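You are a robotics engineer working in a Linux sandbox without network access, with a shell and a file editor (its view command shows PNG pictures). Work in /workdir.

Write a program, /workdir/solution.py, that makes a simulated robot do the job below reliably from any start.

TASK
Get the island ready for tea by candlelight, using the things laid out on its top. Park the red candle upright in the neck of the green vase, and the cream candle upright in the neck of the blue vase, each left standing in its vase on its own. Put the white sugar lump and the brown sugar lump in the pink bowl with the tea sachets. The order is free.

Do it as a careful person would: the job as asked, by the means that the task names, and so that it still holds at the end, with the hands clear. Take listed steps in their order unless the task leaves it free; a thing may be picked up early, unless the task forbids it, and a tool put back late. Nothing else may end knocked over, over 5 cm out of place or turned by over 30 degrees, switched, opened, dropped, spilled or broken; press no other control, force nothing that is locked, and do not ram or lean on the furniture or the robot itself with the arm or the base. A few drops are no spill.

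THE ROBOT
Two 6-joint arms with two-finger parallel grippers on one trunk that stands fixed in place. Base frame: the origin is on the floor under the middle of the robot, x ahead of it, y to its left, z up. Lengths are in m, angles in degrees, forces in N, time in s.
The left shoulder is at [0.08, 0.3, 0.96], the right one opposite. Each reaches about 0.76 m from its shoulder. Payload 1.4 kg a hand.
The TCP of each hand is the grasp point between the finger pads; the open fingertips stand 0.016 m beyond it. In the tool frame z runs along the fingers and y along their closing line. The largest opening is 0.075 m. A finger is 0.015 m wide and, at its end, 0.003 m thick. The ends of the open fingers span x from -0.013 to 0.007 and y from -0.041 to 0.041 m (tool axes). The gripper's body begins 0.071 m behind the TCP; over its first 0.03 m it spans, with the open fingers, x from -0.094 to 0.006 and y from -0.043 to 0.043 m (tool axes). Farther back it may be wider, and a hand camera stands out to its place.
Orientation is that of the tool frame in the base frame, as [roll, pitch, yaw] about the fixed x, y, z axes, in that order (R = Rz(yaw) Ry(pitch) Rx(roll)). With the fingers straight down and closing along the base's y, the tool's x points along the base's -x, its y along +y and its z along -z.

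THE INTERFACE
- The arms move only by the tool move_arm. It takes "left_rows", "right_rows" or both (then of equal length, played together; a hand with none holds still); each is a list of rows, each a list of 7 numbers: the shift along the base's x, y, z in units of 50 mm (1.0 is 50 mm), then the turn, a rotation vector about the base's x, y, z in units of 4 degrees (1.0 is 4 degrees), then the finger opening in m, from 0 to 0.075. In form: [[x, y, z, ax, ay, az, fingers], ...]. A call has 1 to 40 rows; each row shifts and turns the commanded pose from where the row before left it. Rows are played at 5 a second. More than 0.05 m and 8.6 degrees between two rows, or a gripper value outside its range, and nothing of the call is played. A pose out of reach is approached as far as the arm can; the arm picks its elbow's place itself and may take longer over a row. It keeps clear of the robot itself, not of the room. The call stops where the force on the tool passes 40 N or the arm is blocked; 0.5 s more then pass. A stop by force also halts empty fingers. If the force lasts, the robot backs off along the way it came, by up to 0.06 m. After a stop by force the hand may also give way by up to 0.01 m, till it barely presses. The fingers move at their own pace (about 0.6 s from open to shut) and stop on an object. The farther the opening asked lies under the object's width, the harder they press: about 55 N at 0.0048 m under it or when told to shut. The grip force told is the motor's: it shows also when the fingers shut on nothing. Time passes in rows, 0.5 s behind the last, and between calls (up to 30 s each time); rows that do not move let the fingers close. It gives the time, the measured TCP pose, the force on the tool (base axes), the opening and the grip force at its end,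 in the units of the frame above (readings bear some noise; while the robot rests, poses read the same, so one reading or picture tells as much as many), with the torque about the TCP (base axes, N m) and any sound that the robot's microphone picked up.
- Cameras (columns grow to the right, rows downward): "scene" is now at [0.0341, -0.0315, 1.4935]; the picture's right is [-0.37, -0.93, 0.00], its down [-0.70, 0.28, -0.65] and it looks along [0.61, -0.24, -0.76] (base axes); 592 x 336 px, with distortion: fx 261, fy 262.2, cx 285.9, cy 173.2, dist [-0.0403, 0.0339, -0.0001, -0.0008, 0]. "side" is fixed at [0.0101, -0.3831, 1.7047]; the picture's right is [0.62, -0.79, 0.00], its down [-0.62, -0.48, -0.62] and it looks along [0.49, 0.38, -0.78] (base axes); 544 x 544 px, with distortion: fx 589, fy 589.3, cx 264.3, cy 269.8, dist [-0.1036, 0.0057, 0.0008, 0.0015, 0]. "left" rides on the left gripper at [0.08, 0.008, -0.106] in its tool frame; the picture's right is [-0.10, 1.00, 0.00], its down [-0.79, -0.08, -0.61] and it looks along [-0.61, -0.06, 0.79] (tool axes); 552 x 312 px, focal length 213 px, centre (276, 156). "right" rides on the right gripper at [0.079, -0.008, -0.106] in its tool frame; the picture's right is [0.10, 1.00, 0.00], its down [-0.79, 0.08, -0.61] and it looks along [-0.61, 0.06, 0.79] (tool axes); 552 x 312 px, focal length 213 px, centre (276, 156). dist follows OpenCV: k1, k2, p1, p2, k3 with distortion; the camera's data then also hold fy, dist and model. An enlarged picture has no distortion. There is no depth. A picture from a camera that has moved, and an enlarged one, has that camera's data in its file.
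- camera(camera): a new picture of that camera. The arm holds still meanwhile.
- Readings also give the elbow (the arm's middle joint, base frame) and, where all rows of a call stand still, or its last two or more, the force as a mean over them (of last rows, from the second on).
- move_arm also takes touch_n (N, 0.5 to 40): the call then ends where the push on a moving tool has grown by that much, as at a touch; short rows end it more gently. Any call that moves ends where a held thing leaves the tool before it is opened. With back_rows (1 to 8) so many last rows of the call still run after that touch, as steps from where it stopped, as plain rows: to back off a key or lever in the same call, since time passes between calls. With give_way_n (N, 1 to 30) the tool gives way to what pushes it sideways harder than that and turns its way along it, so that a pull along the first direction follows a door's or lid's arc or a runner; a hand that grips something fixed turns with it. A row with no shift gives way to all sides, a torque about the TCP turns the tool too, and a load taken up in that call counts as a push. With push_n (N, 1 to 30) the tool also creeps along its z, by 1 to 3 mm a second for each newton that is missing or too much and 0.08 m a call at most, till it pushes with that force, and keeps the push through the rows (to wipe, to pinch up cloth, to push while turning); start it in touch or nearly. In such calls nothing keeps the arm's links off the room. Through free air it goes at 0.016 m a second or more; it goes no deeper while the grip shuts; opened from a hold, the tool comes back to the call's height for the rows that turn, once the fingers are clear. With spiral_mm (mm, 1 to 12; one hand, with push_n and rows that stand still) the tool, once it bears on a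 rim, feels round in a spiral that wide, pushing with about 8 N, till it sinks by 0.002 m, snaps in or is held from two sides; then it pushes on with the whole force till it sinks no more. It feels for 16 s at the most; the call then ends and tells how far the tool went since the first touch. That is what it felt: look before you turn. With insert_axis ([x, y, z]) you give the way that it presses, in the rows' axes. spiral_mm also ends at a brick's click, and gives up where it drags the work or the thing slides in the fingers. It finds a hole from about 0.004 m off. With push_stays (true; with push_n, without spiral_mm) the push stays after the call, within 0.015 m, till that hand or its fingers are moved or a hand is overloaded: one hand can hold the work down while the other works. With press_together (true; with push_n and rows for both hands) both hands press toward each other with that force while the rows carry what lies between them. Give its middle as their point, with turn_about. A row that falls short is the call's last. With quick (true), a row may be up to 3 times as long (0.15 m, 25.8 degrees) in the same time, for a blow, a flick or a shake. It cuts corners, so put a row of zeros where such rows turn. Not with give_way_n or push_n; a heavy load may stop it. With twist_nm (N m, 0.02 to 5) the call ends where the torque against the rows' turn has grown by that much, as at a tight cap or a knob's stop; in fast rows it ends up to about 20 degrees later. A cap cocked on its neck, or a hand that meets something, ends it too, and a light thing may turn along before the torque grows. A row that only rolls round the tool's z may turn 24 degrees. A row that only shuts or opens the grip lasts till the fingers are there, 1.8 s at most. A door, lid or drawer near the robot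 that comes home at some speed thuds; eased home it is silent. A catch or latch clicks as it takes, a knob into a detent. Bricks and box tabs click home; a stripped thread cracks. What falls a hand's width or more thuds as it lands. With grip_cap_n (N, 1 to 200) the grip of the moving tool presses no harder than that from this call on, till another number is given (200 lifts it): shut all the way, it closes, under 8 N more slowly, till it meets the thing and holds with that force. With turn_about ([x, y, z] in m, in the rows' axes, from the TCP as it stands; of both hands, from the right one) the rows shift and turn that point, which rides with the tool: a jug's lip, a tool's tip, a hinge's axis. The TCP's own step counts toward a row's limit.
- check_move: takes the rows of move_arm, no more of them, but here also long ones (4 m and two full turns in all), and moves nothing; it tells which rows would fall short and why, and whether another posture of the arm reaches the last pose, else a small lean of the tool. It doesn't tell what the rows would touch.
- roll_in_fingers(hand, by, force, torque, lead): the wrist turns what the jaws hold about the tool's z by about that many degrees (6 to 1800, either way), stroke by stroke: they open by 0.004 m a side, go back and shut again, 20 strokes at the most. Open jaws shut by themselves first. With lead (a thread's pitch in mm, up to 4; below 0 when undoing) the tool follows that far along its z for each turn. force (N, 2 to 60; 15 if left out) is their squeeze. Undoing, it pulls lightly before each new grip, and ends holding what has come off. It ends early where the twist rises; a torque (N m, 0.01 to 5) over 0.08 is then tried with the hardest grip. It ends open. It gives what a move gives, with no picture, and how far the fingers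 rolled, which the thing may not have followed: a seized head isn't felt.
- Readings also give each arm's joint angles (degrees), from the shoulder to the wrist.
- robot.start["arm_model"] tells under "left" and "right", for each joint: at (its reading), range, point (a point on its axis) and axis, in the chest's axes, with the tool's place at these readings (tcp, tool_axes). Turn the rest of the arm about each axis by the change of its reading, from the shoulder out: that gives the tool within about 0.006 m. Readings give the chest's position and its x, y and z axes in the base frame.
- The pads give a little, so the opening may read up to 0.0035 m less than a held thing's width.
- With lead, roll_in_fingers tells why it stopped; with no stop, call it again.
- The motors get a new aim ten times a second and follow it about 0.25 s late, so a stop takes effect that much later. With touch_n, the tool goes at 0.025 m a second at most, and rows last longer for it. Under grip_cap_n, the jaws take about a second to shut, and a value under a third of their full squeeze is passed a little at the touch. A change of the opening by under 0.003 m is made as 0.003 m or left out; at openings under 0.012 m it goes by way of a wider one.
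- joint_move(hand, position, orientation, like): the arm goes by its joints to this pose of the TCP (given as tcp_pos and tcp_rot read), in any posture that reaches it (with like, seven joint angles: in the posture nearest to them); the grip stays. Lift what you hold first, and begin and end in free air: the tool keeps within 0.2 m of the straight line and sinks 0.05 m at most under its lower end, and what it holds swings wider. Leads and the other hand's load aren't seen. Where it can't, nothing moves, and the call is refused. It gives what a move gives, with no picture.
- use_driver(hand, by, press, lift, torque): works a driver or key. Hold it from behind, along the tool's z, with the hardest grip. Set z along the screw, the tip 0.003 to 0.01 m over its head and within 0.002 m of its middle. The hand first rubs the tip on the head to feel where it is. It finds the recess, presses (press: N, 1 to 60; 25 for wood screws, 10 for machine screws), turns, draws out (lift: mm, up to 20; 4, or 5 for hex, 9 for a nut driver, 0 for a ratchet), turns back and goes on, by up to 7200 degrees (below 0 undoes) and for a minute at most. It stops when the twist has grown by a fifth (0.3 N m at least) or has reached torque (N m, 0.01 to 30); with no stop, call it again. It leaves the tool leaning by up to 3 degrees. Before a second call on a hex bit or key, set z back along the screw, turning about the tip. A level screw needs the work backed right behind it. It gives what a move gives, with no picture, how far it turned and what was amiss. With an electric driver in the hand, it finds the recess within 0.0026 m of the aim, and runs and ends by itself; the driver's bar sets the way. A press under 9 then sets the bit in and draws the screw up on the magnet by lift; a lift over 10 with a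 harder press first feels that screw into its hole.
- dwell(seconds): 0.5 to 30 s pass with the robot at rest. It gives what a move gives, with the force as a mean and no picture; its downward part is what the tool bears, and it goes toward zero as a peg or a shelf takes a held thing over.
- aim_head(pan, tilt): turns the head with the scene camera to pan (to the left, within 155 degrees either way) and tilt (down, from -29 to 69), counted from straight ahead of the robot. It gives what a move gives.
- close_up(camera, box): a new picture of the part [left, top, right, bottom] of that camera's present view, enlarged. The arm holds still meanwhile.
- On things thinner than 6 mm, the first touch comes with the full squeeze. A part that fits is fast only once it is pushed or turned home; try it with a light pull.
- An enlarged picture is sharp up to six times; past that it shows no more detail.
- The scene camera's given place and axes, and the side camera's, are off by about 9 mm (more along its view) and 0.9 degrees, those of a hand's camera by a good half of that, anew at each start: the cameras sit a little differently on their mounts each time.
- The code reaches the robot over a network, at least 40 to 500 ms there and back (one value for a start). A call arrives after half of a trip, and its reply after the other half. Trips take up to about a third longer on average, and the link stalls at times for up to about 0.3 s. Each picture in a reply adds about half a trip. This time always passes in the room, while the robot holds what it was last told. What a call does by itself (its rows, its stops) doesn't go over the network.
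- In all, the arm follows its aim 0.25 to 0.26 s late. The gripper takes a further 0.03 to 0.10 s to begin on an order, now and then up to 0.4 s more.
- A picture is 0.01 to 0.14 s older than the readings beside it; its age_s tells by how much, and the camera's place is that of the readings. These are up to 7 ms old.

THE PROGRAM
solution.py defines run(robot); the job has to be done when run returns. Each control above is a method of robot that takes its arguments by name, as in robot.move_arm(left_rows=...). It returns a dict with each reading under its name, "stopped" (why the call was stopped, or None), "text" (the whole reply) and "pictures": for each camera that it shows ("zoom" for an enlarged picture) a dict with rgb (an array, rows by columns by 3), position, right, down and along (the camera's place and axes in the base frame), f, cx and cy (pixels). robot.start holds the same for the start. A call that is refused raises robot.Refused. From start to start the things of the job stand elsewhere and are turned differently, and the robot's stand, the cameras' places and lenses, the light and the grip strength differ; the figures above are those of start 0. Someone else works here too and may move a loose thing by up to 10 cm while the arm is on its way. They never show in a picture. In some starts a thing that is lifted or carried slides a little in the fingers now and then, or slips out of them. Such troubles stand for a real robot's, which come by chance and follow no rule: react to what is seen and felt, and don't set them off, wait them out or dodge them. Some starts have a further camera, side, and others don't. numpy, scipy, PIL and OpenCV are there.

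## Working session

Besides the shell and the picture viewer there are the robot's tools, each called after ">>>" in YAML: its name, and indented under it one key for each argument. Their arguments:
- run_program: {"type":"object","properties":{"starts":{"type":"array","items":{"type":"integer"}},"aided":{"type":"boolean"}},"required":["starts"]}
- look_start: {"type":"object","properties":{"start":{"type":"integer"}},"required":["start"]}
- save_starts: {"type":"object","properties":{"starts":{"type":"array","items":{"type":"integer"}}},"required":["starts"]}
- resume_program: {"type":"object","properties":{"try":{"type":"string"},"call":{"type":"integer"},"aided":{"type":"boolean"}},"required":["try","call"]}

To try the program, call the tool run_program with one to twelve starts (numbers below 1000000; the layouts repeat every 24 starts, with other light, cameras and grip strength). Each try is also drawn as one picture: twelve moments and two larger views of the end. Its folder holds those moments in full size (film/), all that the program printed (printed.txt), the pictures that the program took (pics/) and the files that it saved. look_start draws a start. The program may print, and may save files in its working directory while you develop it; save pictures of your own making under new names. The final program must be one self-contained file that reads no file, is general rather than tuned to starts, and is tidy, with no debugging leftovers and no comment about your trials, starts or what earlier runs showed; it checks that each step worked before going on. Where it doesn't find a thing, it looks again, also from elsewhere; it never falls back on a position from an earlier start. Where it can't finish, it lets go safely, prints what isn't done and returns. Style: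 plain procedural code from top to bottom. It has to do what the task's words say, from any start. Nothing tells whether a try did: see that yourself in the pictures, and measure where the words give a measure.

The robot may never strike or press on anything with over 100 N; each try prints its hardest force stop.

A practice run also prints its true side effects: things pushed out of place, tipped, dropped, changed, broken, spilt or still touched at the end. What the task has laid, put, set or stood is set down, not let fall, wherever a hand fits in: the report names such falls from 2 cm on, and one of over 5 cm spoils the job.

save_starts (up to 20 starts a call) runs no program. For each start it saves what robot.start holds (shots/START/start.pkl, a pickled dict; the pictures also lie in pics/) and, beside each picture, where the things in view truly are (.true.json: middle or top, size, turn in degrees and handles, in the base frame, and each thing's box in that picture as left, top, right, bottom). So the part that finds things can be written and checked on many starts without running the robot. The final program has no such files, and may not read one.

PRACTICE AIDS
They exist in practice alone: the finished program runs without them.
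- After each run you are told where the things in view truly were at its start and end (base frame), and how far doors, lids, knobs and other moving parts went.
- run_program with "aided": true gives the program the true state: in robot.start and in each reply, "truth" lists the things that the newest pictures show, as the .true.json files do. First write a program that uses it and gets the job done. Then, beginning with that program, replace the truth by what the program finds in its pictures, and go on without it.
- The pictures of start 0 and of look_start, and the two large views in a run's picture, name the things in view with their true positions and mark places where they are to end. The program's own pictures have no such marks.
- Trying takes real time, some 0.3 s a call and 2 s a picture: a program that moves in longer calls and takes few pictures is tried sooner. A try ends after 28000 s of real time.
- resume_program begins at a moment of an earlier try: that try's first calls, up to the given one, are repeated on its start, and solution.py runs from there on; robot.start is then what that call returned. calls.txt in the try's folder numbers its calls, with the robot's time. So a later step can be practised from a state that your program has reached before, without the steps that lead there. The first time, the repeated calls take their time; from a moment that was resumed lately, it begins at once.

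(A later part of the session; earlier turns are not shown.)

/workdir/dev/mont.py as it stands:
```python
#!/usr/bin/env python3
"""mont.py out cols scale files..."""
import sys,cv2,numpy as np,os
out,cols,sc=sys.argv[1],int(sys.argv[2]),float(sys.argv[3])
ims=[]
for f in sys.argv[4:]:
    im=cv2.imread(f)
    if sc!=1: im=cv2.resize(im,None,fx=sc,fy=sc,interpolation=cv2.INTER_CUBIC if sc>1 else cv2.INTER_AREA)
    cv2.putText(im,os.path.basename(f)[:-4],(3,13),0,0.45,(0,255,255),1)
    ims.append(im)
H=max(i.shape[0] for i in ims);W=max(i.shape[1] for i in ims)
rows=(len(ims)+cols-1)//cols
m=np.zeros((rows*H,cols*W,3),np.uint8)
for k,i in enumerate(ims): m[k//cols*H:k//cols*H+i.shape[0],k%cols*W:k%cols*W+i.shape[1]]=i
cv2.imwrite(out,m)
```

>>> run_program:
  starts: [121,122,133,135,139,140,141,142,143,120,123,124]
  aided: false

```text
start 121: the program ran to its end; ended at 598 s after 291 calls; force stops 0; side effects: none; picture: runs/015_start121/film.png
truly, at the start (base frame, m): dinner candle middle [0.495, -0.34, 0.92], turned -180.0 degrees; dinner candle middle [0.495, -0.26, 0.92], turned -180.0 degrees; sugar lump middle [0.441, -0.119, 0.917], turned 39.0 degrees; tea bowl middle [0.768, -0.305, 0.955], turned 180.0 degrees; brown sugar lump middle [0.4, -0.568, 0.917], turned 147.0 degrees; vase middle [0.55, -0.45, 0.99], turned -180.0 degrees; vase middle [0.55, -0.16, 0.99], turned -180.0 degrees; near island cupboard door middle [0.375, -0.375, 0.508], turned to 0.0 degrees (shut 0.0, open 100.0)
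truly, at the end (base frame, m): dinner candle middle [0.55, -0.449, 1.019], turned -120.0 degrees; dinner candle middle [0.55, -0.162, 1.019], turned -94.0 degrees; sugar lump middle [0.755, -0.295, 0.974], turned -130.0 degrees; tea bowl middle [0.768, -0.305, 0.955], turned -180.0 degrees; brown sugar lump middle [0.76, -0.321, 0.973], turned 50.0 degrees
truly, parts that move: near island cupboard door turns from 0 (shut) to 100 (open) degrees: 0 at the start, 0 to 0 on the way, 0 at the end; rear left hob knob turns from 0 (shut) to 150 (open) degrees: 0 at the start, 0 to 0 on the way, 0 at the end
calls 291 pics 129 t 596.8 cpu 47

start 122: the program ran to its end; ended at 686 s after 378 calls; force stops 0; side effects: none; picture: runs/015_start122/film.png
truly, at the start (base frame, m): dinner candle middle [0.545, 0.21, 0.92], turned -180.0 degrees; dinner candle middle [0.545, 0.29, 0.92], turned -180.0 degrees; sugar lump middle [0.447, 0.34, 0.917], turned 157.0 degrees; tea bowl middle [0.818, 0.245, 0.955], turned 180.0 degrees; brown sugar lump middle [0.445, 0.104, 0.917], turned 78.0 degrees; rear left hob knob middle [0.497, -0.455, 0.928], turned to 0.0 degrees (shut 0.0, open 150.0); front left hob knob middle [0.497, -0.525, 0.928], turned to 0.0 degrees (shut 0.0, open 150.0); vase middle [0.6, 0.39, 0.99], turned -180.0 degrees; front left burner cap middle [0.64, -0.365, 0.941], turned -180.0 degrees; rear right hob knob middle [0.497, -0.595, 0.928], turned to 0.0 degrees (shut 0.0, open 150.0); vase middle [0.6, 0.1, 0.99], turned -180.0 degrees; top island drawer middle [0.619, -0.52, 0.761], slid to 0.0 (shut 0.0, open 0.445); front right hob knob middle [0.497, -0.665, 0.928], turned to 0.0 degrees (shut 0.0, open 150.0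); near island cupboard door middle [0.425, 0.175, 0.508], turned to 0.0 degrees (shut 0.0, open 100.0); left pan support middle [0.74, -0.365, 0.942], turned -90.0 degrees
truly, at the end (base frame, m): dinner candle middle [0.598, 0.101, 1.019], turned 162.0 degrees; dinner candle middle [0.599, 0.389, 1.019], turned -81.0 degrees; sugar lump middle [0.804, 0.256, 0.974], turned 51.0 degrees; tea bowl middle [0.818, 0.246, 0.955], turned -177.0 degrees; brown sugar lump middle [0.799, 0.239, 0.973], turned 76.0 degrees; rear right hob knob middle [0.497, -0.595, 0.928], turned to 0.0 degrees (shut 0.0, open 150.0); front left hob knob middle [0.497, -0.525, 0.928], turned to 0.0 degrees (shut 0.0, open 150.0); front right hob knob middle [0.497, -0.665, 0.928], turned to 0.0 degrees (shut 0.0, open 150.0); rear left hob knob middle [0.497, -0.455, 0.928], turned to 0.0 degrees (shut 0.0, open 150.0)
truly, parts that move: rear left hob knob turns from 0 (shut) to 150 (open) degrees: 0 at the start, 0 to 0 on the way, 0 at the end; front left hob knob turns from 0 (shut) to 150 (open) degrees: 0 at the start, 0 to 0 on the way, 0 at the end; rear right hob knob turns from 0 (shut) to 150 (open) degrees: 0 at the start, 0 to 0 on the way, 0 at the end; top island drawer slides from 0 (shut) to 445 (open) mm: 0 at the start, 0 to 0 on the way, 0 at the end; front right hob knob turns from 0 (shut) to 150 (open) degrees: 0 at the start, 0 to 0 on the way, 0 at the end; near island cupboard door turns from 0 (shut) to 100 (open) degrees: 0 at the start, 0 to 0 on the way, 0 at the end
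setback: the red candle has slipped out of the fingers
setback: the red candle has slipped out of the fingers
setback: the red candle has slipped out of the fingers
calls 378 pics 155 t 685.4 cpu 58

start 133: the program ran to its end; ended at 638 s after 298 calls; force stops 0; side effects: none; picture: runs/015_start133/film.png
truly, at the start (base frame, m): dinner candle middle [0.545, 0.21, 0.92], turned -180.0 degrees; dinner candle middle [0.545, 0.29, 0.92], turned -180.0 degrees; sugar lump middle [0.423, 0.395, 0.917], turned -159.0 degrees; tea bowl middle [0.818, 0.245, 0.955], turned 180.0 degrees; brown sugar lump middle [0.439, -0.006, 0.917], turned -126.0 degrees; rear left hob knob middle [0.497, -0.455, 0.928], turned to 0.0 degrees (shut 0.0, open 150.0); front left hob knob middle [0.497, -0.525, 0.928], turned to 0.0 degrees (shut 0.0, open 150.0); vase middle [0.6, 0.39, 0.99], turned -180.0 degrees; front left burner cap middle [0.64, -0.365, 0.941], turned -180.0 degrees; rear right hob knob middle [0.497, -0.595, 0.928], turned to 0.0 degrees (shut 0.0, open 150.0); vase middle [0.6, 0.1, 0.99], turned -180.0 degrees; top island drawer middle [0.619, -0.52, 0.761], slid to 0.0 (shut 0.0, open 0.445); front right hob knob middle [0.497, -0.665, 0.928], turned to 0.0 degrees (shut 0.0, open 150.0); near island cupboard door middle [0.425, 0.175, 0.508], turned to 0.0 degrees (shut 0.0, open 100.0); left pan support middle [0.74, -0.365, 0.942], turned -90.0 degrees
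truly, at the end (base frame, m): dinner candle middle [0.599, 0.1, 1.019], turned 170.0 degrees; dinner candle middle [0.602, 0.387, 1.019], turned -95.0 degrees; sugar lump middle [0.805, 0.251, 0.974], turned 50.0 degrees; tea bowl middle [0.818, 0.245, 0.955], turned 180.0 degrees; brown sugar lump middle [0.793, 0.215, 0.967], turned -110.0 degrees; rear right hob knob middle [0.497, -0.595, 0.928], turned to 0.0 degrees (shut 0.0, open 150.0); front left hob knob middle [0.497, -0.525, 0.928], turned to 0.0 degrees (shut 0.0, open 150.0); front right hob knob middle [0.497, -0.665, 0.928], turned to 0.0 degrees (shut 0.0, open 150.0); rear left hob knob middle [0.497, -0.455, 0.928], turned to 0.0 degrees (shut 0.0, open 150.0)
truly, parts that move: rear left hob knob turns from 0 (shut) to 150 (open) degrees: 0 at the start, 0 to 0 on the way, 0 at the end; front left hob knob turns from 0 (shut) to 150 (open) degrees: 0 at the start, 0 to 0 on the way, 0 at the end; rear right hob knob turns from 0 (shut) to 150 (open) degrees: 0 at the start, 0 to 0 on the way, 0 at the end; top island drawer slides from 0 (shut) to 445 (open) mm: 0 at the start, 0 to 0 on the way, 0 at the end; front right hob knob turns from 0 (shut) to 150 (open) degrees: 0 at the start, 0 to 0 on the way, 0 at the end; near island cupboard door turns from 0 (shut) to 100 (open) degrees: 0 at the start, 0 to 0 on the way, 0 at the end
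setback: the red candle moved
calls 298 pics 139 t 636.7 cpu 51

start 135: the program ran to its end; ended at 564 s after 297 calls; force stops 0; side effects: none; picture: runs/015_start135/film.png
truly, at the start (base frame, m): dinner candle middle [0.495, -0.09, 0.92], turned -180.0 degrees; dinner candle middle [0.495, -0.01, 0.92], turned -180.0 degrees; vase top [0.55, 0.09, 0.914], turned -180.0 degrees; sugar lump middle [0.449, 0.077, 0.917], turned -31.0 degrees; tea bowl middle [0.768, -0.055, 0.955], turned 180.0 degrees; brown sugar lump middle [0.407, -0.282, 0.917], turned 76.0 degrees; vase middle [0.55, 0.09, 0.99], turned -180.0 degrees; vase middle [0.55, -0.2, 0.99], turned -180.0 degrees; front left burner cap middle [0.59, -0.665, 0.941], turned -180.0 degrees
truly, at the end (base frame, m): dinner candle middle [0.551, -0.2, 1.019], turned -96.0 degrees; dinner candle middle [0.559, 0.09, 1.019], turned -169.0 degrees; vase top [0.55, 0.09, 0.914], turned 180.0 degrees; sugar lump middle [0.76, -0.051, 0.973], turned -61.0 degrees; tea bowl middle [0.768, -0.055, 0.955], turned -180.0 degrees; brown sugar lump middle [0.756, -0.076, 0.972], turned 94.0 degrees; rear left hob knob middle [0.447, -0.755, 0.928], turned to 0.0 degrees (shut 0.0, open 150.0)
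truly, parts that move: rear left hob knob turns from 0 (shut) to 150 (open) degrees: 0 at the start, 0 to 0 on the way, 0 at the end; front left hob knob turns from 0 (shut) to 150 (open) degrees: 0 at the start, 0 to 0 on the way, 0 at the end; near island cupboard door turns from 0 (shut) to 100 (open) degrees: 0 at the start, 0 to 0 on the way, 0 at the end
calls 297 pics 129 t 563.7 cpu 57

start 139: the program ran to its end; ended at 665 s after 326 calls; force stops 0; side effects: none; picture: runs/015_start139/film.png
truly, at the start (base frame, m): dinner candle middle [0.59, 0.11, 0.92], turned -135.0 degrees; dinner candle middle [0.534, 0.166, 0.92], turned -135.0 degrees; sugar lump middle [0.421, 0.113, 0.917], turned 146.0 degrees; tea bowl middle [0.759, 0.327, 0.955], turned -135.0 degrees; brown sugar lump middle [0.665, -0.112, 0.917], turned -96.0 degrees; vase middle [0.502, 0.276, 0.99], turned -135.0 degrees
truly, at the end (base frame, m): dinner candle middle [0.706, 0.07, 1.019], turned -145.0 degrees; dinner candle middle [0.502, 0.273, 1.019], turned 160.0 degrees; sugar lump middle [0.757, 0.34, 0.975], turned 95.0 degrees; tea bowl middle [0.759, 0.327, 0.955], turned -135.0 degrees; brown sugar lump middle [0.764, 0.312, 0.971], turned -32.0 degrees
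truly, parts that move: near island cupboard door turns from 0 (shut) to 100 (open) degrees: 0 at the start, 0 to 0 on the way, 0 at the end
setback: the red candle has slipped out of the fingers
calls 326 pics 135 t 664.6 cpu 60

start 140: the program ran to its end; ended at 590 s after 290 calls; force stops 0; side effects: none; picture: runs/015_start140/film.png
truly, at the start (base frame, m): dinner candle middle [0.495, -0.09, 0.92], turned -180.0 degrees; dinner candle middle [0.495, -0.01, 0.92], turned -180.0 degrees; vase top [0.55, 0.09, 0.914], turned -180.0 degrees; sugar lump middle [0.402, 0.154, 0.917], turned -25.0 degrees; tea bowl middle [0.768, -0.055, 0.955], turned 180.0 degrees; brown sugar lump middle [0.529, -0.29, 0.917], turned 59.0 degrees; vase middle [0.55, 0.09, 0.99], turned -180.0 degrees; vase middle [0.55, -0.2, 0.99], turned -180.0 degrees; rear left hob knob middle [0.447, -0.755, 0.928], turned to 0.0 degrees (shut 0.0, open 150.0); front left burner cap middle [0.59, -0.665, 0.941], turned -180.0 degrees
truly, at the end (base frame, m): dinner candle middle [0.55, -0.2, 1.019], turned -88.0 degrees; dinner candle middle [0.555, 0.092, 1.019], turned 31.0 degrees; vase top [0.55, 0.09, 0.914], turned -180.0 degrees; sugar lump middle [0.76, -0.045, 0.973], turned -57.0 degrees; tea bowl middle [0.768, -0.055, 0.955], turned 180.0 degrees; brown sugar lump middle [0.755, -0.07, 0.972], turned 50.0 degrees; rear left hob knob middle [0.447, -0.755, 0.928], turned to 0.0 degrees (shut 0.0, open 150.0)
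truly, parts that move: rear left hob knob turns from 0 (shut) to 150 (open) degrees: 0 at the start, 0 to 0 on the way, 0 at the end
calls 290 pics 129 t 589.4 cpu 59

start 141: the program ran to its end; ended at 577 s after 268 calls; force stops 0; side effects: none; picture: runs/015_start141/film.png
truly, at the start (base frame, m): dinner candle middle [0.59, 0.11, 0.92], turned -135.0 degrees; dinner candle middle [0.534, 0.166, 0.92], turned -135.0 degrees; sugar lump middle [0.428, 0.207, 0.917], turned -172.0 degrees; tea bowl middle [0.759, 0.327, 0.955], turned -135.0 degrees; brown sugar lump middle [0.599, -0.004, 0.917], turned -90.0 degrees; vase middle [0.502, 0.276, 0.99], turned -135.0 degrees
truly, at the end (base frame, m): dinner candle middle [0.71, 0.071, 1.019], turned -158.0 degrees; dinner candle middle [0.504, 0.275, 1.019], turned 138.0 degrees; sugar lump middle [0.757, 0.338, 0.975], turned -92.0 degrees; tea bowl middle [0.759, 0.327, 0.955], turned -135.0 degrees; brown sugar lump middle [0.759, 0.318, 0.972], turned -97.0 degrees
truly, parts that move: near island cupboard door turns from 0 (shut) to 100 (open) degrees: 0 at the start, 0 to 0 on the way, 0 at the end
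calls 268 pics 116 t 576.3 cpu 46

start 142: the program ran to its end; ended at 647 s after 316 calls; force stops 0; side effects: brown sugar lump was let fall 2 cm into its place; picture: runs/015_start142/film.png
truly, at the start (base frame, m): dinner candle middle [0.495, -0.09, 0.92], turned -180.0 degrees; dinner candle middle [0.495, -0.01, 0.92], turned -180.0 degrees; vase top [0.55, 0.09, 0.914], turned -180.0 degrees; sugar lump middle [0.414, 0.135, 0.917], turned -63.0 degrees; tea bowl middle [0.768, -0.055, 0.955], turned 180.0 degrees; brown sugar lump middle [0.397, -0.241, 0.917], turned 132.0 degrees; vase middle [0.55, 0.09, 0.99], turned -180.0 degrees; vase middle [0.55, -0.2, 0.99], turned -180.0 degrees; rear left hob knob middle [0.447, -0.755, 0.928], turned to 0.0 degrees (shut 0.0, open 150.0); front left burner cap middle [0.59, -0.665, 0.941], turned -180.0 degrees
truly, at the end (base frame, m): dinner candle middle [0.55, -0.201, 1.019], turned -159.0 degrees; dinner candle middle [0.552, 0.09, 1.019], turned -173.0 degrees; vase top [0.55, 0.09, 0.914], turned 180.0 degrees; sugar lump middle [0.763, -0.044, 0.973], turned -57.0 degrees; tea bowl middle [0.768, -0.055, 0.955], turned -180.0 degrees; brown sugar lump middle [0.755, -0.072, 0.972], turned 91.0 degrees; rear left hob knob middle [0.447, -0.755, 0.928], turned to 0.0 degrees (shut 0.0, open 150.0)
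truly, parts that move: rear left hob knob turns from 0 (shut) to 150 (open) degrees: 0 at the start, 0 to 0 on the way, 0 at the end; front left hob knob turns from 0 (shut) to 150 (open) degrees: 0 at the start, 0 to 0 on the way, 0 at the end
setback: the red candle is not where it was
calls 316 pics 142 t 646.6 cpu 67

start 143: the program ran to its end; ended at 994 s after 428 calls; force stops 1, the hardest at 40 N; side effects: brown sugar lump on the floor; picture: runs/015_start143/film.png
truly, at the start (base frame, m): dinner candle middle [0.495, -0.09, 0.92], turned -180.0 degrees; dinner candle middle [0.495, -0.01, 0.92], turned -180.0 degrees; vase top [0.55, 0.09, 0.914], turned -180.0 degrees; sugar lump middle [0.422, 0.118, 0.917], turned 0.0 degrees; tea bowl middle [0.768, -0.055, 0.955], turned 180.0 degrees; brown sugar lump middle [0.479, -0.186, 0.917], turned -59.0 degrees; vase middle [0.55, 0.09, 0.99], turned -180.0 degrees; vase middle [0.55, -0.2, 0.99], turned -180.0 degrees; rear left hob knob middle [0.447, -0.755, 0.928], turned to 0.0 degrees (shut 0.0, open 150.0); front left burner cap middle [0.59, -0.665, 0.941], turned -180.0 degrees
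truly, at the end (base frame, m): dinner candle middle [0.55, -0.2, 1.019], turned -98.0 degrees; dinner candle middle [0.551, 0.09, 1.019], turned -97.0 degrees; vase top [0.55, 0.09, 0.914], turned -180.0 degrees; sugar lump middle [0.757, -0.042, 0.973], turned -48.0 degrees; tea bowl middle [0.768, -0.055, 0.955], turned -180.0 degrees; brown sugar lump middle [0.127, -0.678, 0.008], turned 6.0 degrees; rear left hob knob middle [0.447, -0.755, 0.928], turned to 0.0 degrees (shut 0.0, open 150.0)
truly, parts that move: rear left hob knob turns from 0 (shut) to 150 (open) degrees: 0 at the start, 0 to 0 on the way, 0 at the end; near island cupboard door turns from 0 (shut) to 100 (open) degrees: 0 at the start, 0 to 0 on the way, 0 at the end; front left hob knob turns from 0 (shut) to 150 (open) degrees: 0 at the start, 0 to 0 on the way, 0 at the end
setback: the right arm was stopped in row 1 (right hand): the force on the tool passed its limit at 40 N (the readings are from after the stop); the commanded pose is now the measured one
setback: the brown lump moved
not done: the brown lump has not been seen in the pink bowl
calls 428 pics 208 t 994.1 cpu 72

start 120: the program ran to its end; ended at 644 s after 350 calls; force stops 0; side effects: none; picture: runs/015_start120/film.png
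truly, at the start (base frame, m): dinner candle middle [0.495, -0.14, 0.92], turned -180.0 degrees; dinner candle middle [0.495, -0.06, 0.92], turned -180.0 degrees; vase top [0.55, 0.04, 0.914], turned -180.0 degrees; sugar lump middle [0.485, 0.054, 0.917], turned 90.0 degrees; tea bowl middle [0.768, -0.105, 0.955], turned 180.0 degrees; brown sugar lump middle [0.383, -0.27, 0.917], turned -94.0 degrees; vase middle [0.55, -0.25, 0.99], turned -180.0 degrees; vase middle [0.55, 0.04, 0.99], turned -180.0 degrees; near island cupboard door middle [0.375, -0.175, 0.508], turned to 0.0 degrees (shut 0.0, open 100.0)
truly, at the end (base frame, m): dinner candle middle [0.547, -0.249, 1.019], turned -84.0 degrees; dinner candle middle [0.55, 0.037, 1.019], turned -64.0 degrees; vase top [0.55, 0.04, 0.914], turned -180.0 degrees; sugar lump middle [0.755, -0.097, 0.973], turned 119.0 degrees; tea bowl middle [0.768, -0.105, 0.955], turned -180.0 degrees; brown sugar lump middle [0.763, -0.123, 0.973], turned -91.0 degrees
truly, parts that move: near island cupboard door turns from 0 (shut) to 100 (open) degrees: 0 at the start, 0 to 0 on the way, 0 at the end; rear left hob knob turns from 0 (shut) to 150 (open) degrees: 0 at the start, 0 to 0 on the way, 0 at the end
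setback: the red candle moved
setback: the cream candle has slipped out of the fingers
setback: the red candle has slipped out of the fingers
calls 350 pics 164 t 644.1 cpu 71

start 123: the program ran to its end; ended at 676 s after 290 calls; force stops 0; side effects: none; picture: runs/015_start123/film.png
truly, at the start (base frame, m): dinner candle middle [0.495, -0.14, 0.92], turned -180.0 degrees; dinner candle middle [0.495, -0.06, 0.92], turned -180.0 degrees; vase top [0.55, 0.04, 0.914], turned -180.0 degrees; sugar lump middle [0.385, 0.123, 0.917], turned 137.0 degrees; tea bowl middle [0.768, -0.105, 0.955], turned 180.0 degrees; brown sugar lump middle [0.402, -0.196, 0.917], turned -106.0 degrees; vase middle [0.55, -0.25, 0.99], turned -180.0 degrees; vase middle [0.55, 0.04, 0.99], turned -180.0 degrees; near island cupboard door middle [0.375, -0.175, 0.508], turned to 0.0 degrees (shut 0.0, open 100.0)
truly, at the end (base frame, m): dinner candle middle [0.551, -0.251, 1.019], turned -128.0 degrees; dinner candle middle [0.552, 0.036, 1.019], turned -87.0 degrees; vase top [0.55, 0.04, 0.914], turned 180.0 degrees; sugar lump middle [0.756, -0.095, 0.973], turned 117.0 degrees; tea bowl middle [0.768, -0.105, 0.955], turned 180.0 degrees; brown sugar lump middle [0.728, -0.135, 0.951], turned -35.0 degrees
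truly, parts that move: near island cupboard door turns from 0 (shut) to 100 (open) degrees: 0 at the start, 0 to 0 on the way, 0 at the end; rear left hob knob turns from 0 (shut) to 150 (open) degrees: 0 at the start, 0 to 0 on the way, 0 at the end
calls 290 pics 129 t 674.6 cpu 59

start 124: the program ran to its end; ended at 662 s after 294 calls; force stops 0; side effects: none; picture: runs/015_start124/film.png
truly, at the start (base frame, m): dinner candle middle [0.495, -0.14, 0.92], turned -180.0 degrees; vase top [0.55, -0.25, 0.914], turned -180.0 degrees; dinner candle middle [0.495, -0.06, 0.92], turned -180.0 degrees; vase top [0.55, 0.04, 0.914], turned -180.0 degrees; sugar lump middle [0.471, 0.001, 0.917], turned -11.0 degrees; tea bowl middle [0.768, -0.105, 0.955], turned 180.0 degrees; brown sugar lump middle [0.414, -0.317, 0.917], turned -119.0 degrees; vase middle [0.55, -0.25, 0.99], turned -180.0 degrees; vase middle [0.55, 0.04, 0.99], turned -180.0 degrees; near island cupboard door middle [0.375, -0.175, 0.508], turned to 0.0 degrees (shut 0.0, open 100.0)
truly, at the end (base frame, m): dinner candle middle [0.551, -0.25, 1.019], turned -105.0 degrees; vase top [0.55, -0.25, 0.914], turned -180.0 degrees; dinner candle middle [0.551, 0.039, 1.019], turned -54.0 degrees; vase top [0.55, 0.04, 0.914], turned 180.0 degrees; sugar lump middle [0.764, -0.092, 0.973], turned 33.0 degrees; tea bowl middle [0.768, -0.105, 0.955], turned 180.0 degrees; brown sugar lump middle [0.76, -0.117, 0.973], turned -90.0 degrees
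truly, parts that move: near island cupboard door turns from 0 (shut) to 100 (open) degrees: 0 at the start, 0 to 0 on the way, 0 at the end; rear left hob knob turns from 0 (shut) to 150 (open) degrees: 0 at the start, 0 to 0 on the way, 0 at the end
setback: the red candle moved
calls 294 pics 139 t 660.8 cpu 66
```

```bash
cd /workdir; grep -n "PRINT\|>>" runs/015_start143/log.txt | head -60; cat dev/lg.sh
```

```text
1:[c0 t0 cpu0] >> survey
10:[c6 t25 cpu2] >> find blue vase
12:[c8 t25 cpu2] >> find green vase
14:[c12 t27 cpu2] >> find pink bowl
17:[c16 t27 cpu3] >> find red candle
19:[c18 t27 cpu3] >> find cream candle
21:[c20 t27 cpu3] >> find white lump
23:[c22 t27 cpu3] >> find brown lump
25:[c24 t27 cpu3] >> calibrate left
53:[c40 t74 cpu7] >> calibrate right
80:[c55 t111 cpu9] >> fetch
83:[c56 t111 cpu9] >> pick right white lump
116:[c76 t149 cpu11] >> deliver right white lump
118:[c76 t149 cpu12] >> put_in_bowl right white lump
134:[c87 t172 cpu14] >> find white lump
140:[c90 t185 cpu15] >> fetch
143:[c91 t185 cpu16] >> pick right brown lump
167:[c106 t209 cpu17] PRINT setback: the right arm was stopped in row 1 (right hand): the force on the tool passed its limit at 40 N (the readings are from after the stop); the commanded pose is now the measured one
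174:[c109 t215 cpu17] >> fetch
177:[c111 t215 cpu18] PRINT setback: the brown lump moved
178:[c111 t215 cpu18] >> find brown lump
221:[c140 t296 cpu20] >> fetch
229:[c141 t296 cpu22] >> pick right red candle
250:[c156 t327 cpu25] >> deliver right red candle
252:[c156 t327 cpu25] >> set_down right red candle
271:[c169 t355 cpu28] >> find brown lump
318:[c201 t450 cpu30] >> fetch
324:[c202 t450 cpu32] >> pick right red candle
355:[c222 t480 cpu33] >> deliver right red candle
357:[c222 t480 cpu33] >> stand_in_vase right red candle
397:[c251 t538 cpu38] >> find red candle
405:[c255 t556 cpu39] >> find brown lump
446:[c281 t633 cpu44] >> fetch
451:[c282 t633 cpu45] >> pick right cream candle
480:[c301 t667 cpu48] >> deliver right cream candle
482:[c301 t667 cpu48] >> set_down right cream candle
499:[c313 t695 cpu52] >> find brown lump
546:[c344 t795 cpu57] >> fetch
549:[c345 t795 cpu58] >> pick right cream candle
580:[c365 t824 cpu59] >> deliver right cream candle
582:[c365 t824 cpu59] >> stand_in_vase right cream candle
622:[c394 t885 cpu65] >> find cream candle
631:[c399 t906 cpu67] >> find brown lump
674:[c427 t994 cpu72] >> fetch
676:[c428 t994 cpu72] >> clear_hand left
677:[c428 t994 cpu72] >> clear_hand right
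678:[c428 t994 cpu72] PRINT not done: the brown lump has not been seen in the pink bowl
#!/bin/sh
# lg.sh run pattern before after [width]
grep -v '   move\|   glide' /workdir/runs/$1/log.txt | sed 's/ e\[[^]]*\]//g; s/ yaw-*[0-9]*//g; s/ cpu[0-9]*\]/]/' | grep -m1 -B$3 -A$4 "$2" | cut -c1-${5:-200}
```

View /workdir/runs/015_start143/film.png

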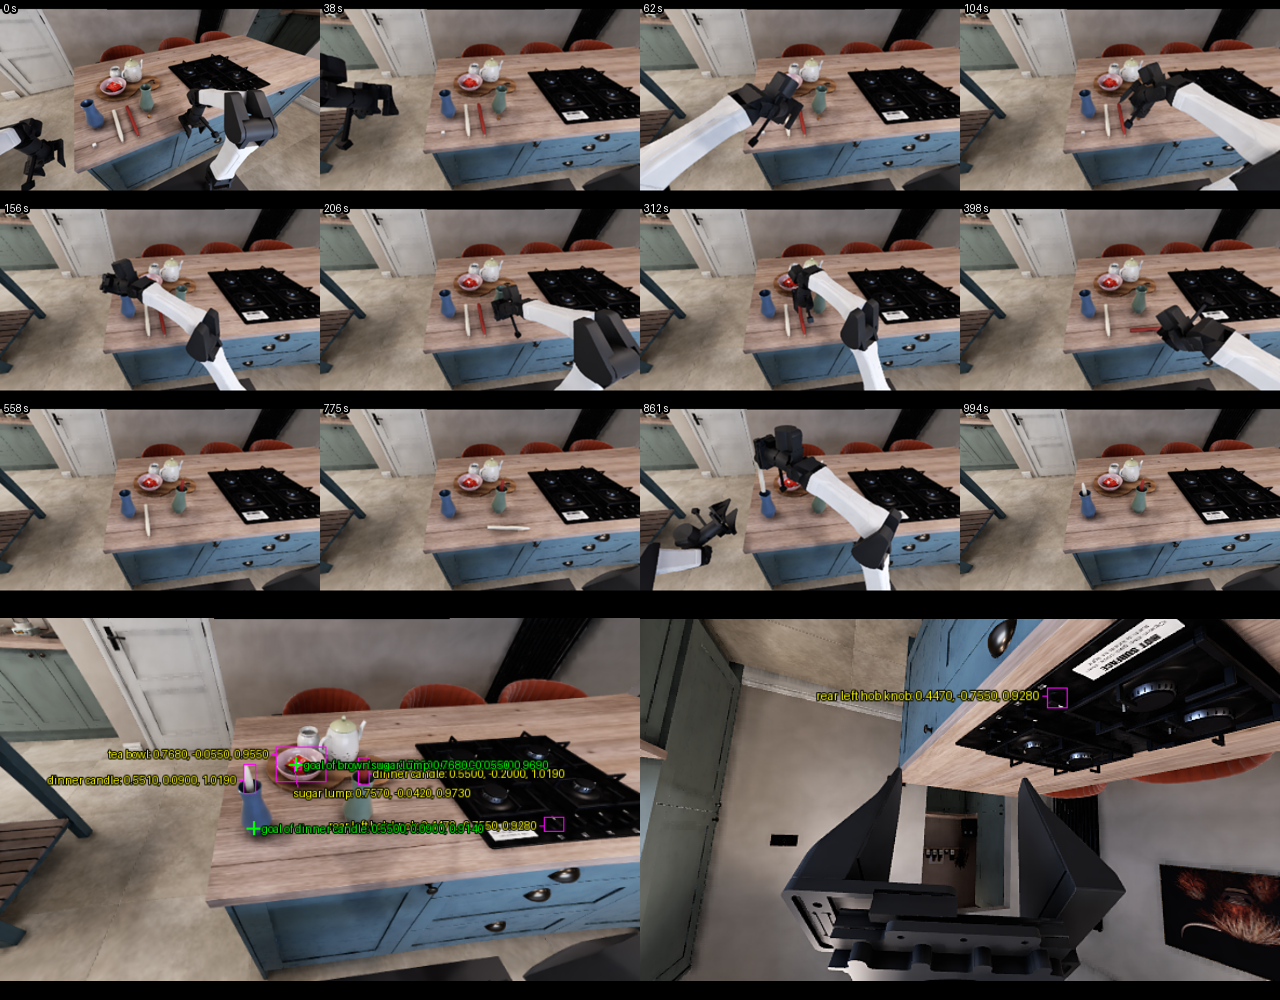

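```bash
cd /workdir; sed -n 140,178p runs/015_start143/log.txt | cut -c1-330
```

```text
[c90 t185 cpu15] >> fetch
[c91 t185 cpu15] v41 scene f606 blue vase 0.87 at [561.5  84.8 909.8]; green vase 0.92 at [ 559.3 -206.7  910.1]; pink bowl 0.98 at [779.4 -63.3 910.2]; red candle 1.00 at [503.5 -96.3 919.7]; cream candle 0.99 at [503.9 -15.7 920.2]; brown lump 1.00 at [ 488.  -193.   917.1] 
[c91 t185 cpu16] plan_pick brown lump 0.29 right [ 1.9  7.2 10.9] q[ 14.  10. 113.  15.   0.   0.] cpu 0.7
[c91 t185 cpu16] >> pick right brown lump
[c92 t188 cpu16]    move right 5 q [-68.6, -14.9, 0.0, 74.9, 74.5, 90.7, -1.6] F [0.7, -0.2, -0.3] w 0.04 0.1   
[c92 t188 cpu16] route right to [ 14.1   3.  108.1  27.    0.1   0.1] clear [ 53.9  57.7  68.9  85.5 102.3 113.4  84.   43.9  34. ] min 33 cpu 0.0
[c93 t194 cpu16]    move right 28 q [15.3, 2.5, 0.0, 107.8, 27.6, 90.8, -1.2] F [0.0, -1.2, 1.7] w 0.04 0.1   
[c94 t194 cpu16] v42 scene f606 blue vase 0.87 at [561.4  84.8 909.8]; green vase 0.78 at [ 559.2 -206.8  910. ]; pink bowl 0.98 at [779.5 -63.4 910.2]; red candle 1.00 at [503.5 -96.3 919.7]; cream candle 0.99 at [503.9 -15.7 920.2]; brown lump 1.00 at [ 488.  -193.   917.1] 
[c95 t194 cpu17] v43 right f213 blue vase 0.88 at [561.5  85.1 909.8]; green vase 0.99 at [ 559.5 -206.5  910. ]; pink bowl 0.88 at [779.6 -63.  910.2]; red candle 0.98 at [503.7 -96.  919.7]; cream candle 0.67 at [504.1 -15.5 920.2]; brown lump 0.97 at [ 488.2 -192.7  917.1] 
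[c96 t194 cpu17] v44 right f444 green vase 0.94 at [ 559.6 -206.3  910.1]; pink bowl 0.94 at [779.6 -62.8 910.3]; red candle 1.00 at [503.8 -95.9 919.6]; brown lump 1.00 at [ 488.4 -192.6  917. ] 
[c97 t198 cpu17]    move right 8 q [15.4, 7.1, 0.0, 111.8, 19.2, 90.2, -1.6] F [-0.8, 0.2, 2.0] w 0.04 0.0   
[c97 t198 cpu17]    glide asked [ 0.   5.   3.5 -7.9 -0.8 -0.8] miss [ 0.5 -0.1 -0.2] dq [ 0.  -0.1  0.3 -0.5  0.2  0.3] lead [ 0.1  0.7  0.1 -0.3 -0.2 -0.3]
[c98 t198 cpu17] v45 right f594 green vase 1.00 at [ 559.7 -206.2  910.1]; pink bowl 0.95 at [779.6 -62.6 910.3]; red candle 1.00 at [503.8 -95.8 919.6]; cream candle 0.78 at [504.2 -15.2 920.1]; brown lump 0.98 at [ 488.4 -192.4  917. ] 
[c99 t200 cpu17]    move right 6 q [15.3, 9.7, 0.0, 112.2, 16.9, 89.6, -2.6] F [-2.3, -0.4, 1.4] w 0.04 0.0   
[c99 t200 cpu17]    glide asked [-0.1  2.2  0.5 -2.4 -0.5 -0.8] miss [ 1.4  0.4 -2. ] dq [ 0.   0.6 -0.4  0.1  0.1 -0.1] lead [ 0.1  0.4  0.3 -0.3 -0.2 -0.2]
[c100 t202 cpu17]    move right 3 q [15.4, 9.7, 0.0, 112.6, 16.6, 89.7, -2.5] F [2.3, 1.1, 1.6] w 0.04 0.1   
[c100 t202 cpu17]    glide asked [-0.  -0.6  0.4 -0.1 -0.1  0.1] miss [ 0.1  1.  -3.7] dq [ 0.2  0.5  0.1 -0.3  0.1  0. ] lead [-0.1 -0.2  0.2 -0.  -0.3 -0.2]
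[c101 t203 cpu17]    move right 3 q [15.2, 9.6, 0.0, 112.6, 16.8, 89.6, -2.5] F [2.7, 0.8, 1.7] w 0.04 0.2   
[c101 t203 cpu17]    glide asked [-0.2 -0.5 -0.1  0.3 -0.1 -0. ] miss [-0.3 -0.4 -3.9] dq [-0.   0.5  0.1 -0.1  0.1 -0. ] lead [-0.1 -0.7  0.1  0.  -0.4 -0.2]
[c102 t204 cpu17]    move right 3 q [15.2, 9.2, 0.0, 112.6, 16.8, 89.5, -2.7] F [3.0, 1.1, 0.4] w 0.04 0.0   
[c102 t204 cpu17]    glide asked [ 0.  -0.5 -0.1  0.1 -0.1  0. ] miss [-0.1  0.1 -0.8] dq [ 0.   0.1  0.  -0.  -0.  -0.2] lead [-0.1 -0.8  0.1  0.  -0.4  0. ]
[c103 t204 cpu17] v46 right f701 green vase 0.97 at [ 559.7 -206.2  910.1]; red candle 0.99 at [503.8 -95.7 919.7]; brown lump 0.98 at [ 488.4 -192.4  917. ] 
[c104 t206 cpu17]    move right 5 q [15.2, 9.6, 0.0, 112.6, 15.4, 89.2, -2.8] F [-0.8, 0.2, 1.6] w 0.04 0.1   
[c104 t206 cpu17]    glide asked [-0.2  1.5  0.3 -1.9 -0.4 -0.4] miss [0.7 0.8 8.6] dq [ 0.1 -0.9 -0.5  0.6  0.2  0.3] lead [-0.2  0.4  0.4 -0.5 -0.5 -0.3]
[c105 t208 cpu17]    move right 4 q [15.1, 10.3, 0.0, 113.3, 14.4, 89.1, -3.1] F [-0.3, 1.0, 1.8] w 0.04 0.1   
[c105 t208 cpu17]    glide asked [-0.1  0.9  0.5 -0.6 -0.2 -0.3] miss [0.5 0.  0.5] dq [-0.  -0.1  0.2 -0.4 -0.  -0.1] lead [-0.2  0.5  0.1 -0.  -0.5 -0.1]
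[c106 t209 cpu17]    move right 5 q [15.2, 9.8, 0.0, 113.3, 14.1, 89.0, -3.3] F [-1.5, -1.6, 0.6] w 0.015 50.4 stopped in row 1 (right hand): the force on the tool passed its limit at 40 N (the reading  
[c106 t209 cpu17] PRINT setback: the right arm was stopped in row 1 (right hand): the force on the tool passed its limit at 40 N (the readings are from after the stop); the commanded pose is now the measured one
[c107 t211 cpu17]    move right 6 q [15.1, 9.7, 0.0, 113.2, 15.7, 89.0, -2.8] F [1.5, 0.3, -2.0] w 0.015 49.8   
[c107 t211 cpu17]    glide asked [ 0.1 -0.8 -0.5  2.7  0.4  0.6] miss [ 1.5  0.1 -5.6] dq [-0.2  0.7  0.4 -1.1 -0.5 -0.2] lead [ 0.2 -0.7 -0.4  1.1  0.5  0.2]
[c108 t213 cpu17]    move right 7 q [15.2, 6.9, 0.0, 112.3, 20.1, 89.7, -2.0] F [0.0, 0.3, -2.2] w 0.015 50.1   
[c108 t213 cpu17]    glide asked [ 0.2 -2.9 -1.3  3.6  1.1  1.1] miss [-4.8 -0.4 -4.6] dq [-0.   0.1  0.3  1.  -0.4 -0.3] lead [ 0.2 -0.8 -0.7  0.2  0.9  0.5]
[c109 t215 cpu17]    move right 8 q [15.2, 1.9, 0.0, 107.9, 27.9, 90.8, -1.2] F [0.6, -0.3, -1.7] w 0.015 49.8   
[c109 t215 cpu17]    glide asked [ 0.  -4.8 -4.2  7.5  1.1  0.7] miss [-0.3 -0.2  1.7] dq [-0.  -0.2 -0.1  0.2 -0.1 -0. ] lead [ 0.3 -0.6 -0.6 -0.   0.9  0.5]
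[c109 t215 cpu17] >> fetch
[c110 t215 cpu17] v47 scene f606 blue vase 0.87 at [561.5  85.4 909.8]; green vase 0.88 at [ 559.5 -206.2  910.1]; pink bowl 0.98 at [779.6 -62.6 910.3]; red candle 1.00 at [503.8 -95.7 919.6]; cream candle 0.99 at [504.2 -15.2 920.2] MISSED brown lump 0.00
[c111 t215 cpu18] v48 scene f1439 green vase 0.93 at [ 559.5 -206.2  910.1]; red candle 1.00 at [503.8 -95.7 919.7] MISSED brown lump 0.00
[c111 t215 cpu18] PRINT setback: the brown lump moved
[c111 t215 cpu18] >> find brown lump
```

```bash
cd /workdir; grep -l "stopped" runs/01[0-5]*/log.txt; for f in $(grep -l "stopped" runs/01[2-5]*/log.txt); do echo $f; grep -m1 -B5 -A1 "stopped" $f | cut -c1-220; done; grep -n "" runs/015_start143/calls.txt | sed -n 104,108p | cut -c1-500; ls runs/015_start143/*.jpg | sed -n 44,50p
```

```text
runs/011_start22/log.txt
runs/011_start3/log.txt
runs/012_start28/log.txt
runs/012_start31/log.txt
runs/012_start37/log.txt
runs/013_start50/log.txt
runs/014_start46/log.txt
runs/014_start52/log.txt
runs/015_start120/log.txt
runs/015_start122/log.txt
runs/015_start139/log.txt
runs/015_start143/log.txt
runs/012_start28/log.txt
[c181 t336 cpu34] check_load v74 red candle [66.1 -0.  13. ] -> [67.7 -0.7 12.7] turn [ 0.1 -0.2 -0.6] e[ 0.  -2.9  1.2] yaw-0 tilt est0.1 true0
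[c181 t336 cpu34] >> deliver right red candle
[c181 t336 cpu34]   plan_vase right [5.9 0. ] 5 0.04
[c181 t336 cpu34] >> stand_in_vase right red candle
[c181 t336 cpu36] route right to [ 5.2  1.3 76.  17.9 -0.8  0.6] clear [48.1 50.1 50.7 44.1 47.5 59.8 38.2 26.6 20.5] min 20 cpu 1.5
[c182 t342 cpu36]    move right 27 q [18.5, 17.0, 0.0, 82.7, 71.0, 93.6, -79.9] F [-0.1, -0.1, 0.4] w 0.0 37.5 stopped in row 10 (right hand): the held thing left the tool; the commanded pose is now th  
[c182 t342 cpu36] PRINT setback: the red candle has slipped out of the fingers
runs/012_start31/log.txt
[c155 t316 cpu30]    glide asked [ 0.2  0.6 -0.1  0.1  0.2  0.2] miss [ 0.2 -0.8  2.9] dq [-0.2 -0.5 -0.  -0.  -0.2 -0.2] lead [ 0.6  1.4  1.2 -1.2  1.2  0.5]
[c156 t317 cpu30]    move right 3 q [-8.1, 16.1, 0.0, 96.9, 63.8, 106.7, 75.4] F [-2.9, -2.9, 6.2] w 0.0193 57.2   
[c156 t317 cpu30]    glide asked [0.2 0.5 0.  0.  0.2 0.2] miss [ 0.2 -0.6  2.7] dq [-0.  -0.4 -0.   0.   0.2  0. ] lead [ 0.6  1.9  1.2 -1.2  1.   0.4]
[c157 t318 cpu30]    move right 3 q [-8.0, 16.1, 0.0, 96.9, 63.7, 106.8, 75.5] F [-1.4, -2.9, 9.0] w 0.0193 57.0   
[c157 t318 cpu30]    glide asked [ 0.   0.4  0.  -0.  -0.2 -0. ] miss [ 0.3 -0.4  2.6] dq [ 0.1 -0.4 -0.  -0.   0.3  0.1] lead [ 0.5  2.3  1.2 -1.2  0.7  0.3]
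[c158 t320 cpu30]    move right 5 q [-7.9, 16.4, 0.0, 96.7, 63.8, 106.8, 75.5] F [-6.1, 0.5, -1.1] w 0.0327 0.0 stopped in row 1 (right hand): the force on the tool passed its limit at 40 N (the reading  
[c158 t320 cpu30] PRINT setback: the right arm was stopped in row 1 (right hand): the force on the tool passed its limit at 40 N (the readings are from after the stop); the commanded pose is now the measured one
runs/012_start37/log.txt
[c253 t502 cpu46]    glide asked [-0.2  0.3 -0.  -0.1  0.1  0.3] miss [-0.1  0.4 -0.8] dq [ 0.  -0.2  0.5 -0.5 -0.1 -0.4] lead [-0.  -0.6  1.  -1.   0.1  0.1]
[c254 t502 cpu46] v111 left f308 cream candle 0.80 e[-1.9  9.4  0.1] yaw1 
[c255 t504 cpu46]    move left 5 q [-3.4, 25.0, 0.0, 86.4, 66.7, 84.6, 91.5] F [3.3, 0.6, 0.8] w 0.0444 0.0   
[c255 t504 cpu46]    glide asked [-0.2  0.3  1.5 -1.8  0.3  0.4] miss [0.5 0.5 1.1] dq [ 0.  -0.5  0.4 -0.5 -0.1 -0.1] lead [-0.1 -0.2  0.8 -0.6  0.3  0.2]
[c256 t506 cpu46]    move left 5 q [-3.4, 25.0, 0.0, 86.4, 66.7, 84.6, 91.4] F [1.6, 0.8, 1.7] w 0.0195 58.8   
[c257 t509 cpu46]    move left 11 q [-3.4, 24.9, 0.0, 75.2, 78.4, 84.6, 91.4] F [-0.1, -0.7, -0.1] w 0.0 43.2 stopped in row 9 (left hand): the held thing left the tool; the commanded pose is now the   
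[c257 t509 cpu46] PRINT setback: the cream candle has slipped out of the fingers
runs/013_start50/log.txt
[c217 t407 cpu32]    move left 3 q [2.1, 40.1, 0.0, 61.9, 58.4, 92.6, 2.2] F [0.2, 0.1, 0.3] w 0.0439 0.0   
[c217 t407 cpu32]    glide asked [ 0.1  0.4 -0.2  0.1  0.1 -0.2] miss [-0.1  0.   1.9] dq [-0.  -0.4  0.2 -0.1 -0.   0. ] lead [-0.2  0.3  1.  -0.3 -0.5 -0.3]
[c218 t408 cpu32]    move left 3 q [2.0, 40.4, 0.0, 61.8, 58.6, 92.6, 2.1] F [-5.2, -0.5, -0.1] w 0.0439 0.0   
[c218 t408 cpu32]    glide asked [ 0.   0.4 -0.2  0.1  0.  -0. ] miss [-0.8  0.3 -0.9] dq [0.  0.  0.1 0.  0.1 0.2] lead [-0.2  0.3  0.9 -0.4 -0.6 -0.5]
[c219 t410 cpu32]    move left 5 q [2.1, 40.5, 0.0, 61.7, 58.6, 92.7, 2.4] F [-3.0, -0.3, 0.8] w 0.0195 60.4   
[c220 t412 cpu32]    move left 10 q [2.2, 38.1, 0.0, 56.2, 68.2, 92.8, 2.4] F [0.5, 0.7, -2.4] w 0.0 40.8 stopped in row 9 (left hand): the held thing left the tool; the commanded pose is now the   
[c220 t412 cpu32] PRINT setback: the cream candle has slipped out of the fingers
runs/014_start46/log.txt
[c178 t368 cpu45]    move right 5 q [-11.4, 16.9, 0.0, 97.8, 66.6, 86.3, 89.9] F [-1.2, -0.5, 1.4] w 0.0443 0.1   
[c178 t368 cpu45]    glide asked [ 0.3  0.6  1.7 -2.2 -0.3 -0.3] miss [-0.7 -0.4  2.7] dq [-0.1 -0.8  0.4 -0.2  0.  -0. ] lead [ 0.1  0.6  0.1 -0.1 -0.4 -0.1]
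[c179 t369 cpu45]    move right 3 q [-11.4, 17.6, 0.0, 97.7, 66.6, 86.2, 89.7] F [-1.6, -0.7, 0.8] w 0.0443 0.0   
[c179 t369 cpu45]    glide asked [ 0.1  0.8 -0.4  0.2 -0.   0. ] miss [-1.1  0.  -1.4] dq [-0.1 -0.   0.4 -0.2 -0.1 -0.3] lead [ 0.1  0.6 -0.3  0.1 -0.3  0.2]
[c180 t371 cpu45]    move right 5 q [-11.3, 17.7, 0.0, 97.7, 66.7, 86.2, 89.9] F [-2.3, 0.3, 0.2] w 0.0194 58.6   
[c181 t374 cpu45]    move right 11 q [-11.2, 17.6, 0.0, 87.2, 78.7, 86.2, 89.9] F [0.3, -1.1, -1.7] w 0.0 44.8 stopped in row 10 (right hand): the held thing left the tool; the commanded pose is now th  
[c181 t374 cpu45] PRINT setback: the red candle has slipped out of the fingers
runs/014_start52/log.txt
[c246 t516 cpu50]    move right 5 q [10.8, 18.5, 0.0, 95.9, 65.6, 96.2, -89.8] F [0.1, -1.4, 2.0] w 0.0442 0.1   
[c246 t516 cpu50]    glide asked [-0.   0.4  1.6 -2.   0.1  0.4] miss [ 0.1  1.8 -1.1] dq [ 0.3  0.2 -0.  -0.1  0.   0.2] lead [ 0.1  0.3  0.3 -0.3 -0.1  0.6]
[c247 t518 cpu50]    move right 3 q [10.7, 18.5, 0.0, 95.9, 65.6, 96.2, -89.8] F [-0.9, 0.0, -0.1] w 0.0442 0.1   
[c247 t518 cpu50]    glide asked [-0.3 -0.2  0.   0.1 -0.  -0.2] miss [-0.1  0.4 -1.1] dq [ 0.1  0.1  0.1 -0.1  0.   0.1] lead [ 0.1  0.2  0.2 -0.1 -0.1  0.5]
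[c248 t519 cpu50]    move right 5 q [10.5, 18.5, 0.0, 96.3, 65.3, 96.2, -89.9] F [-1.6, 0.7, 0.7] w 0.0195 51.8   
[c249 t522 cpu50]    move right 11 q [10.4, 18.4, 0.0, 85.2, 77.4, 96.1, -90.0] F [-0.1, 0.3, -1.1] w 0.0 40.1 stopped in row 11 (right hand): the held thing left the tool; the commanded pose is now th  
[c249 t522 cpu50] PRINT setback: the cream candle has slipped out of the fingers
runs/015_start120/log.txt
[c184 t345 cpu38] check_load v84 cream candle [66.6  0.  13.2] -> [68.5 -0.2 12.4] turn [-0.   0.7  0.1] at [ 417.8 -260.   967.4]
[c184 t345 cpu38] >> deliver right cream candle
[c184 t345 cpu38]   plan_vase right [35.2  0. ] 4 0.02
[c184 t345 cpu38] >> stand_in_vase right cream candle
[c184 t345 cpu40] route right to [35.  30.4 38.  25.9 -0.2 -0.1] clear [45.6 56.  54.3 50.8 42.2 57.7 54.2 26.3 20.5] min 20 cpu 1.5
[c185 t352 cpu40]    move right 33 q [7.6, 18.0, 0.0, 75.0, 77.5, 84.9, 77.5] F [-0.4, -0.8, 0.8] w 0.0 39.4 stopped in row 20 (right hand): the held thing left the tool; the commanded pose is now th  
[c185 t352 cpu40] PRINT setback: the cream candle has slipped out of the fingers
runs/015_start122/log.txt
[c181 t347 cpu29]    move left 4 q [7.5, 26.8, 0.0, 84.3, 67.8, 82.4, 101.2] F [4.0, -0.6, 2.2] w 0.0443 0.0   
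[c181 t347 cpu29]    glide asked [-0.5  0.3  0.7 -1.1  0.3 -0.1] miss [ 0.6 -2.1  7.2] dq [-0.3 -0.3 -1.2  1.1 -0.2 -0.3] lead [-0.2 -0.   0.3 -0.3 -0.1  0. ]
[c182 t348 cpu29]    move left 4 q [7.4, 26.8, 0.0, 85.8, 66.4, 82.4, 101.1] F [0.6, -0.6, 1.6] w 0.0443 0.0   
[c182 t348 cpu29]    glide asked [ 0.3  0.3  1.2 -1.1  0.2  0.3] miss [-0.1 -1.3  0.7] dq [-0.3 -0.2  0.1 -0.2 -0.2 -0.2] lead [ 0.1  0.2  0.2 -0.1  0.1  0.2]
[c183 t350 cpu29]    move left 5 q [7.3, 26.8, 0.0, 85.8, 66.4, 82.4, 100.9] F [0.9, -0.6, 0.7] w 0.0194 59.6   
[c184 t353 cpu29]    move left 11 q [7.3, 26.9, 0.0, 74.9, 78.0, 82.4, 100.9] F [-0.2, 0.3, -0.6] w 0.0 46.0 stopped in row 9 (left hand): the held thing left the tool; the commanded pose is now the   
[c184 t353 cpu29] PRINT setback: the red candle has slipped out of the fingers
runs/015_start139/log.txt
[c266 t550 cpu51] check_load v108 red candle [67.5  0.  13.3] -> [67.9  0.2 15.7] turn [-0.  -1.1  0.1] at [501.1 180.5 963.2]
[c266 t550 cpu51] >> deliver left red candle
[c266 t550 cpu51]   plan_vase left [-17.8  10.7] 4 0.17
[c266 t550 cpu51] >> stand_in_vase left red candle
[c266 t550 cpu52] route left to [-18.7  39.2  34.4  11.8  -0.9  -0.1] clear [24.  44.1 51.9 52.5 47.3 57.5 77.8 32.4 20.4] min 20 cpu 1.6
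[c267 t555 cpu52]    move left 31 q [31.1, 29.4, 0.0, 68.4, 77.5, 94.6, -107.1] F [2.3, -1.5, 3.0] w 0.0 39.3 stopped in row 6 (left hand): the held thing left the tool; the commanded pose is now the   
[c267 t555 cpu52] PRINT setback: the red candle has slipped out of the fingers
runs/015_start143/log.txt
[c103 t204 cpu17] v46 right f701 green vase 0.97 at [ 559.7 -206.2  910.1]; red candle 0.99 at [503.8 -95.7 919.7]; brown lump 0.98 at [ 488.4 -192.4  917. ] 
[c104 t206 cpu17]    move right 5 q [15.2, 9.6, 0.0, 112.6, 15.4, 89.2, -2.8] F [-0.8, 0.2, 1.6] w 0.04 0.1   
[c104 t206 cpu17]    glide asked [-0.2  1.5  0.3 -1.9 -0.4 -0.4] miss [0.7 0.8 8.6] dq [ 0.1 -0.9 -0.5  0.6  0.2  0.3] lead [-0.2  0.4  0.4 -0.5 -0.5 -0.3]
[c105 t208 cpu17]    move right 4 q [15.1, 10.3, 0.0, 113.3, 14.4, 89.1, -3.1] F [-0.3, 1.0, 1.8] w 0.04 0.1   
[c105 t208 cpu17]    glide asked [-0.1  0.9  0.5 -0.6 -0.2 -0.3] miss [0.5 0.  0.5] dq [-0.  -0.1  0.2 -0.4 -0.  -0.1] lead [-0.2  0.5  0.1 -0.  -0.5 -0.1]
[c106 t209 cpu17]    move right 5 q [15.2, 9.8, 0.0, 113.3, 14.1, 89.0, -3.3] F [-1.5, -1.6, 0.6] w 0.015 50.4 stopped in row 1 (right hand): the force on the tool passed its limit at 40 N (the reading  
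[c106 t209 cpu17] PRINT setback: the right arm was stopped in row 1 (right hand): the force on the tool passed its limit at 40 N (the readings are from after the stop); the commanded pose is now the measured one
104:104 206.2 s move_arm
105:105 207.6 s move_arm
106:106 208.6 s move_arm
107:107 210.7 s move_arm
108:108 212.8 s move_arm
runs/015_start143/v044_right.jpg
runs/015_start143/v045_right.jpg
runs/015_start143/v046_right.jpg
runs/015_start143/v047_scene.jpg
runs/015_start143/v048_scene.jpg
runs/015_start143/v049_scene.jpg
runs/015_start143/v050_scene.jpg
```

```bash
cd /workdir; python dev/mont.py /tmp/m1.png 2 1.0 runs/015_start143/v045_right.jpg runs/015_start143/v046_right.jpg runs/015_start143/v047_scene.jpg runs/015_start143/v048_scene.jpg
```

```text
(no output)
```

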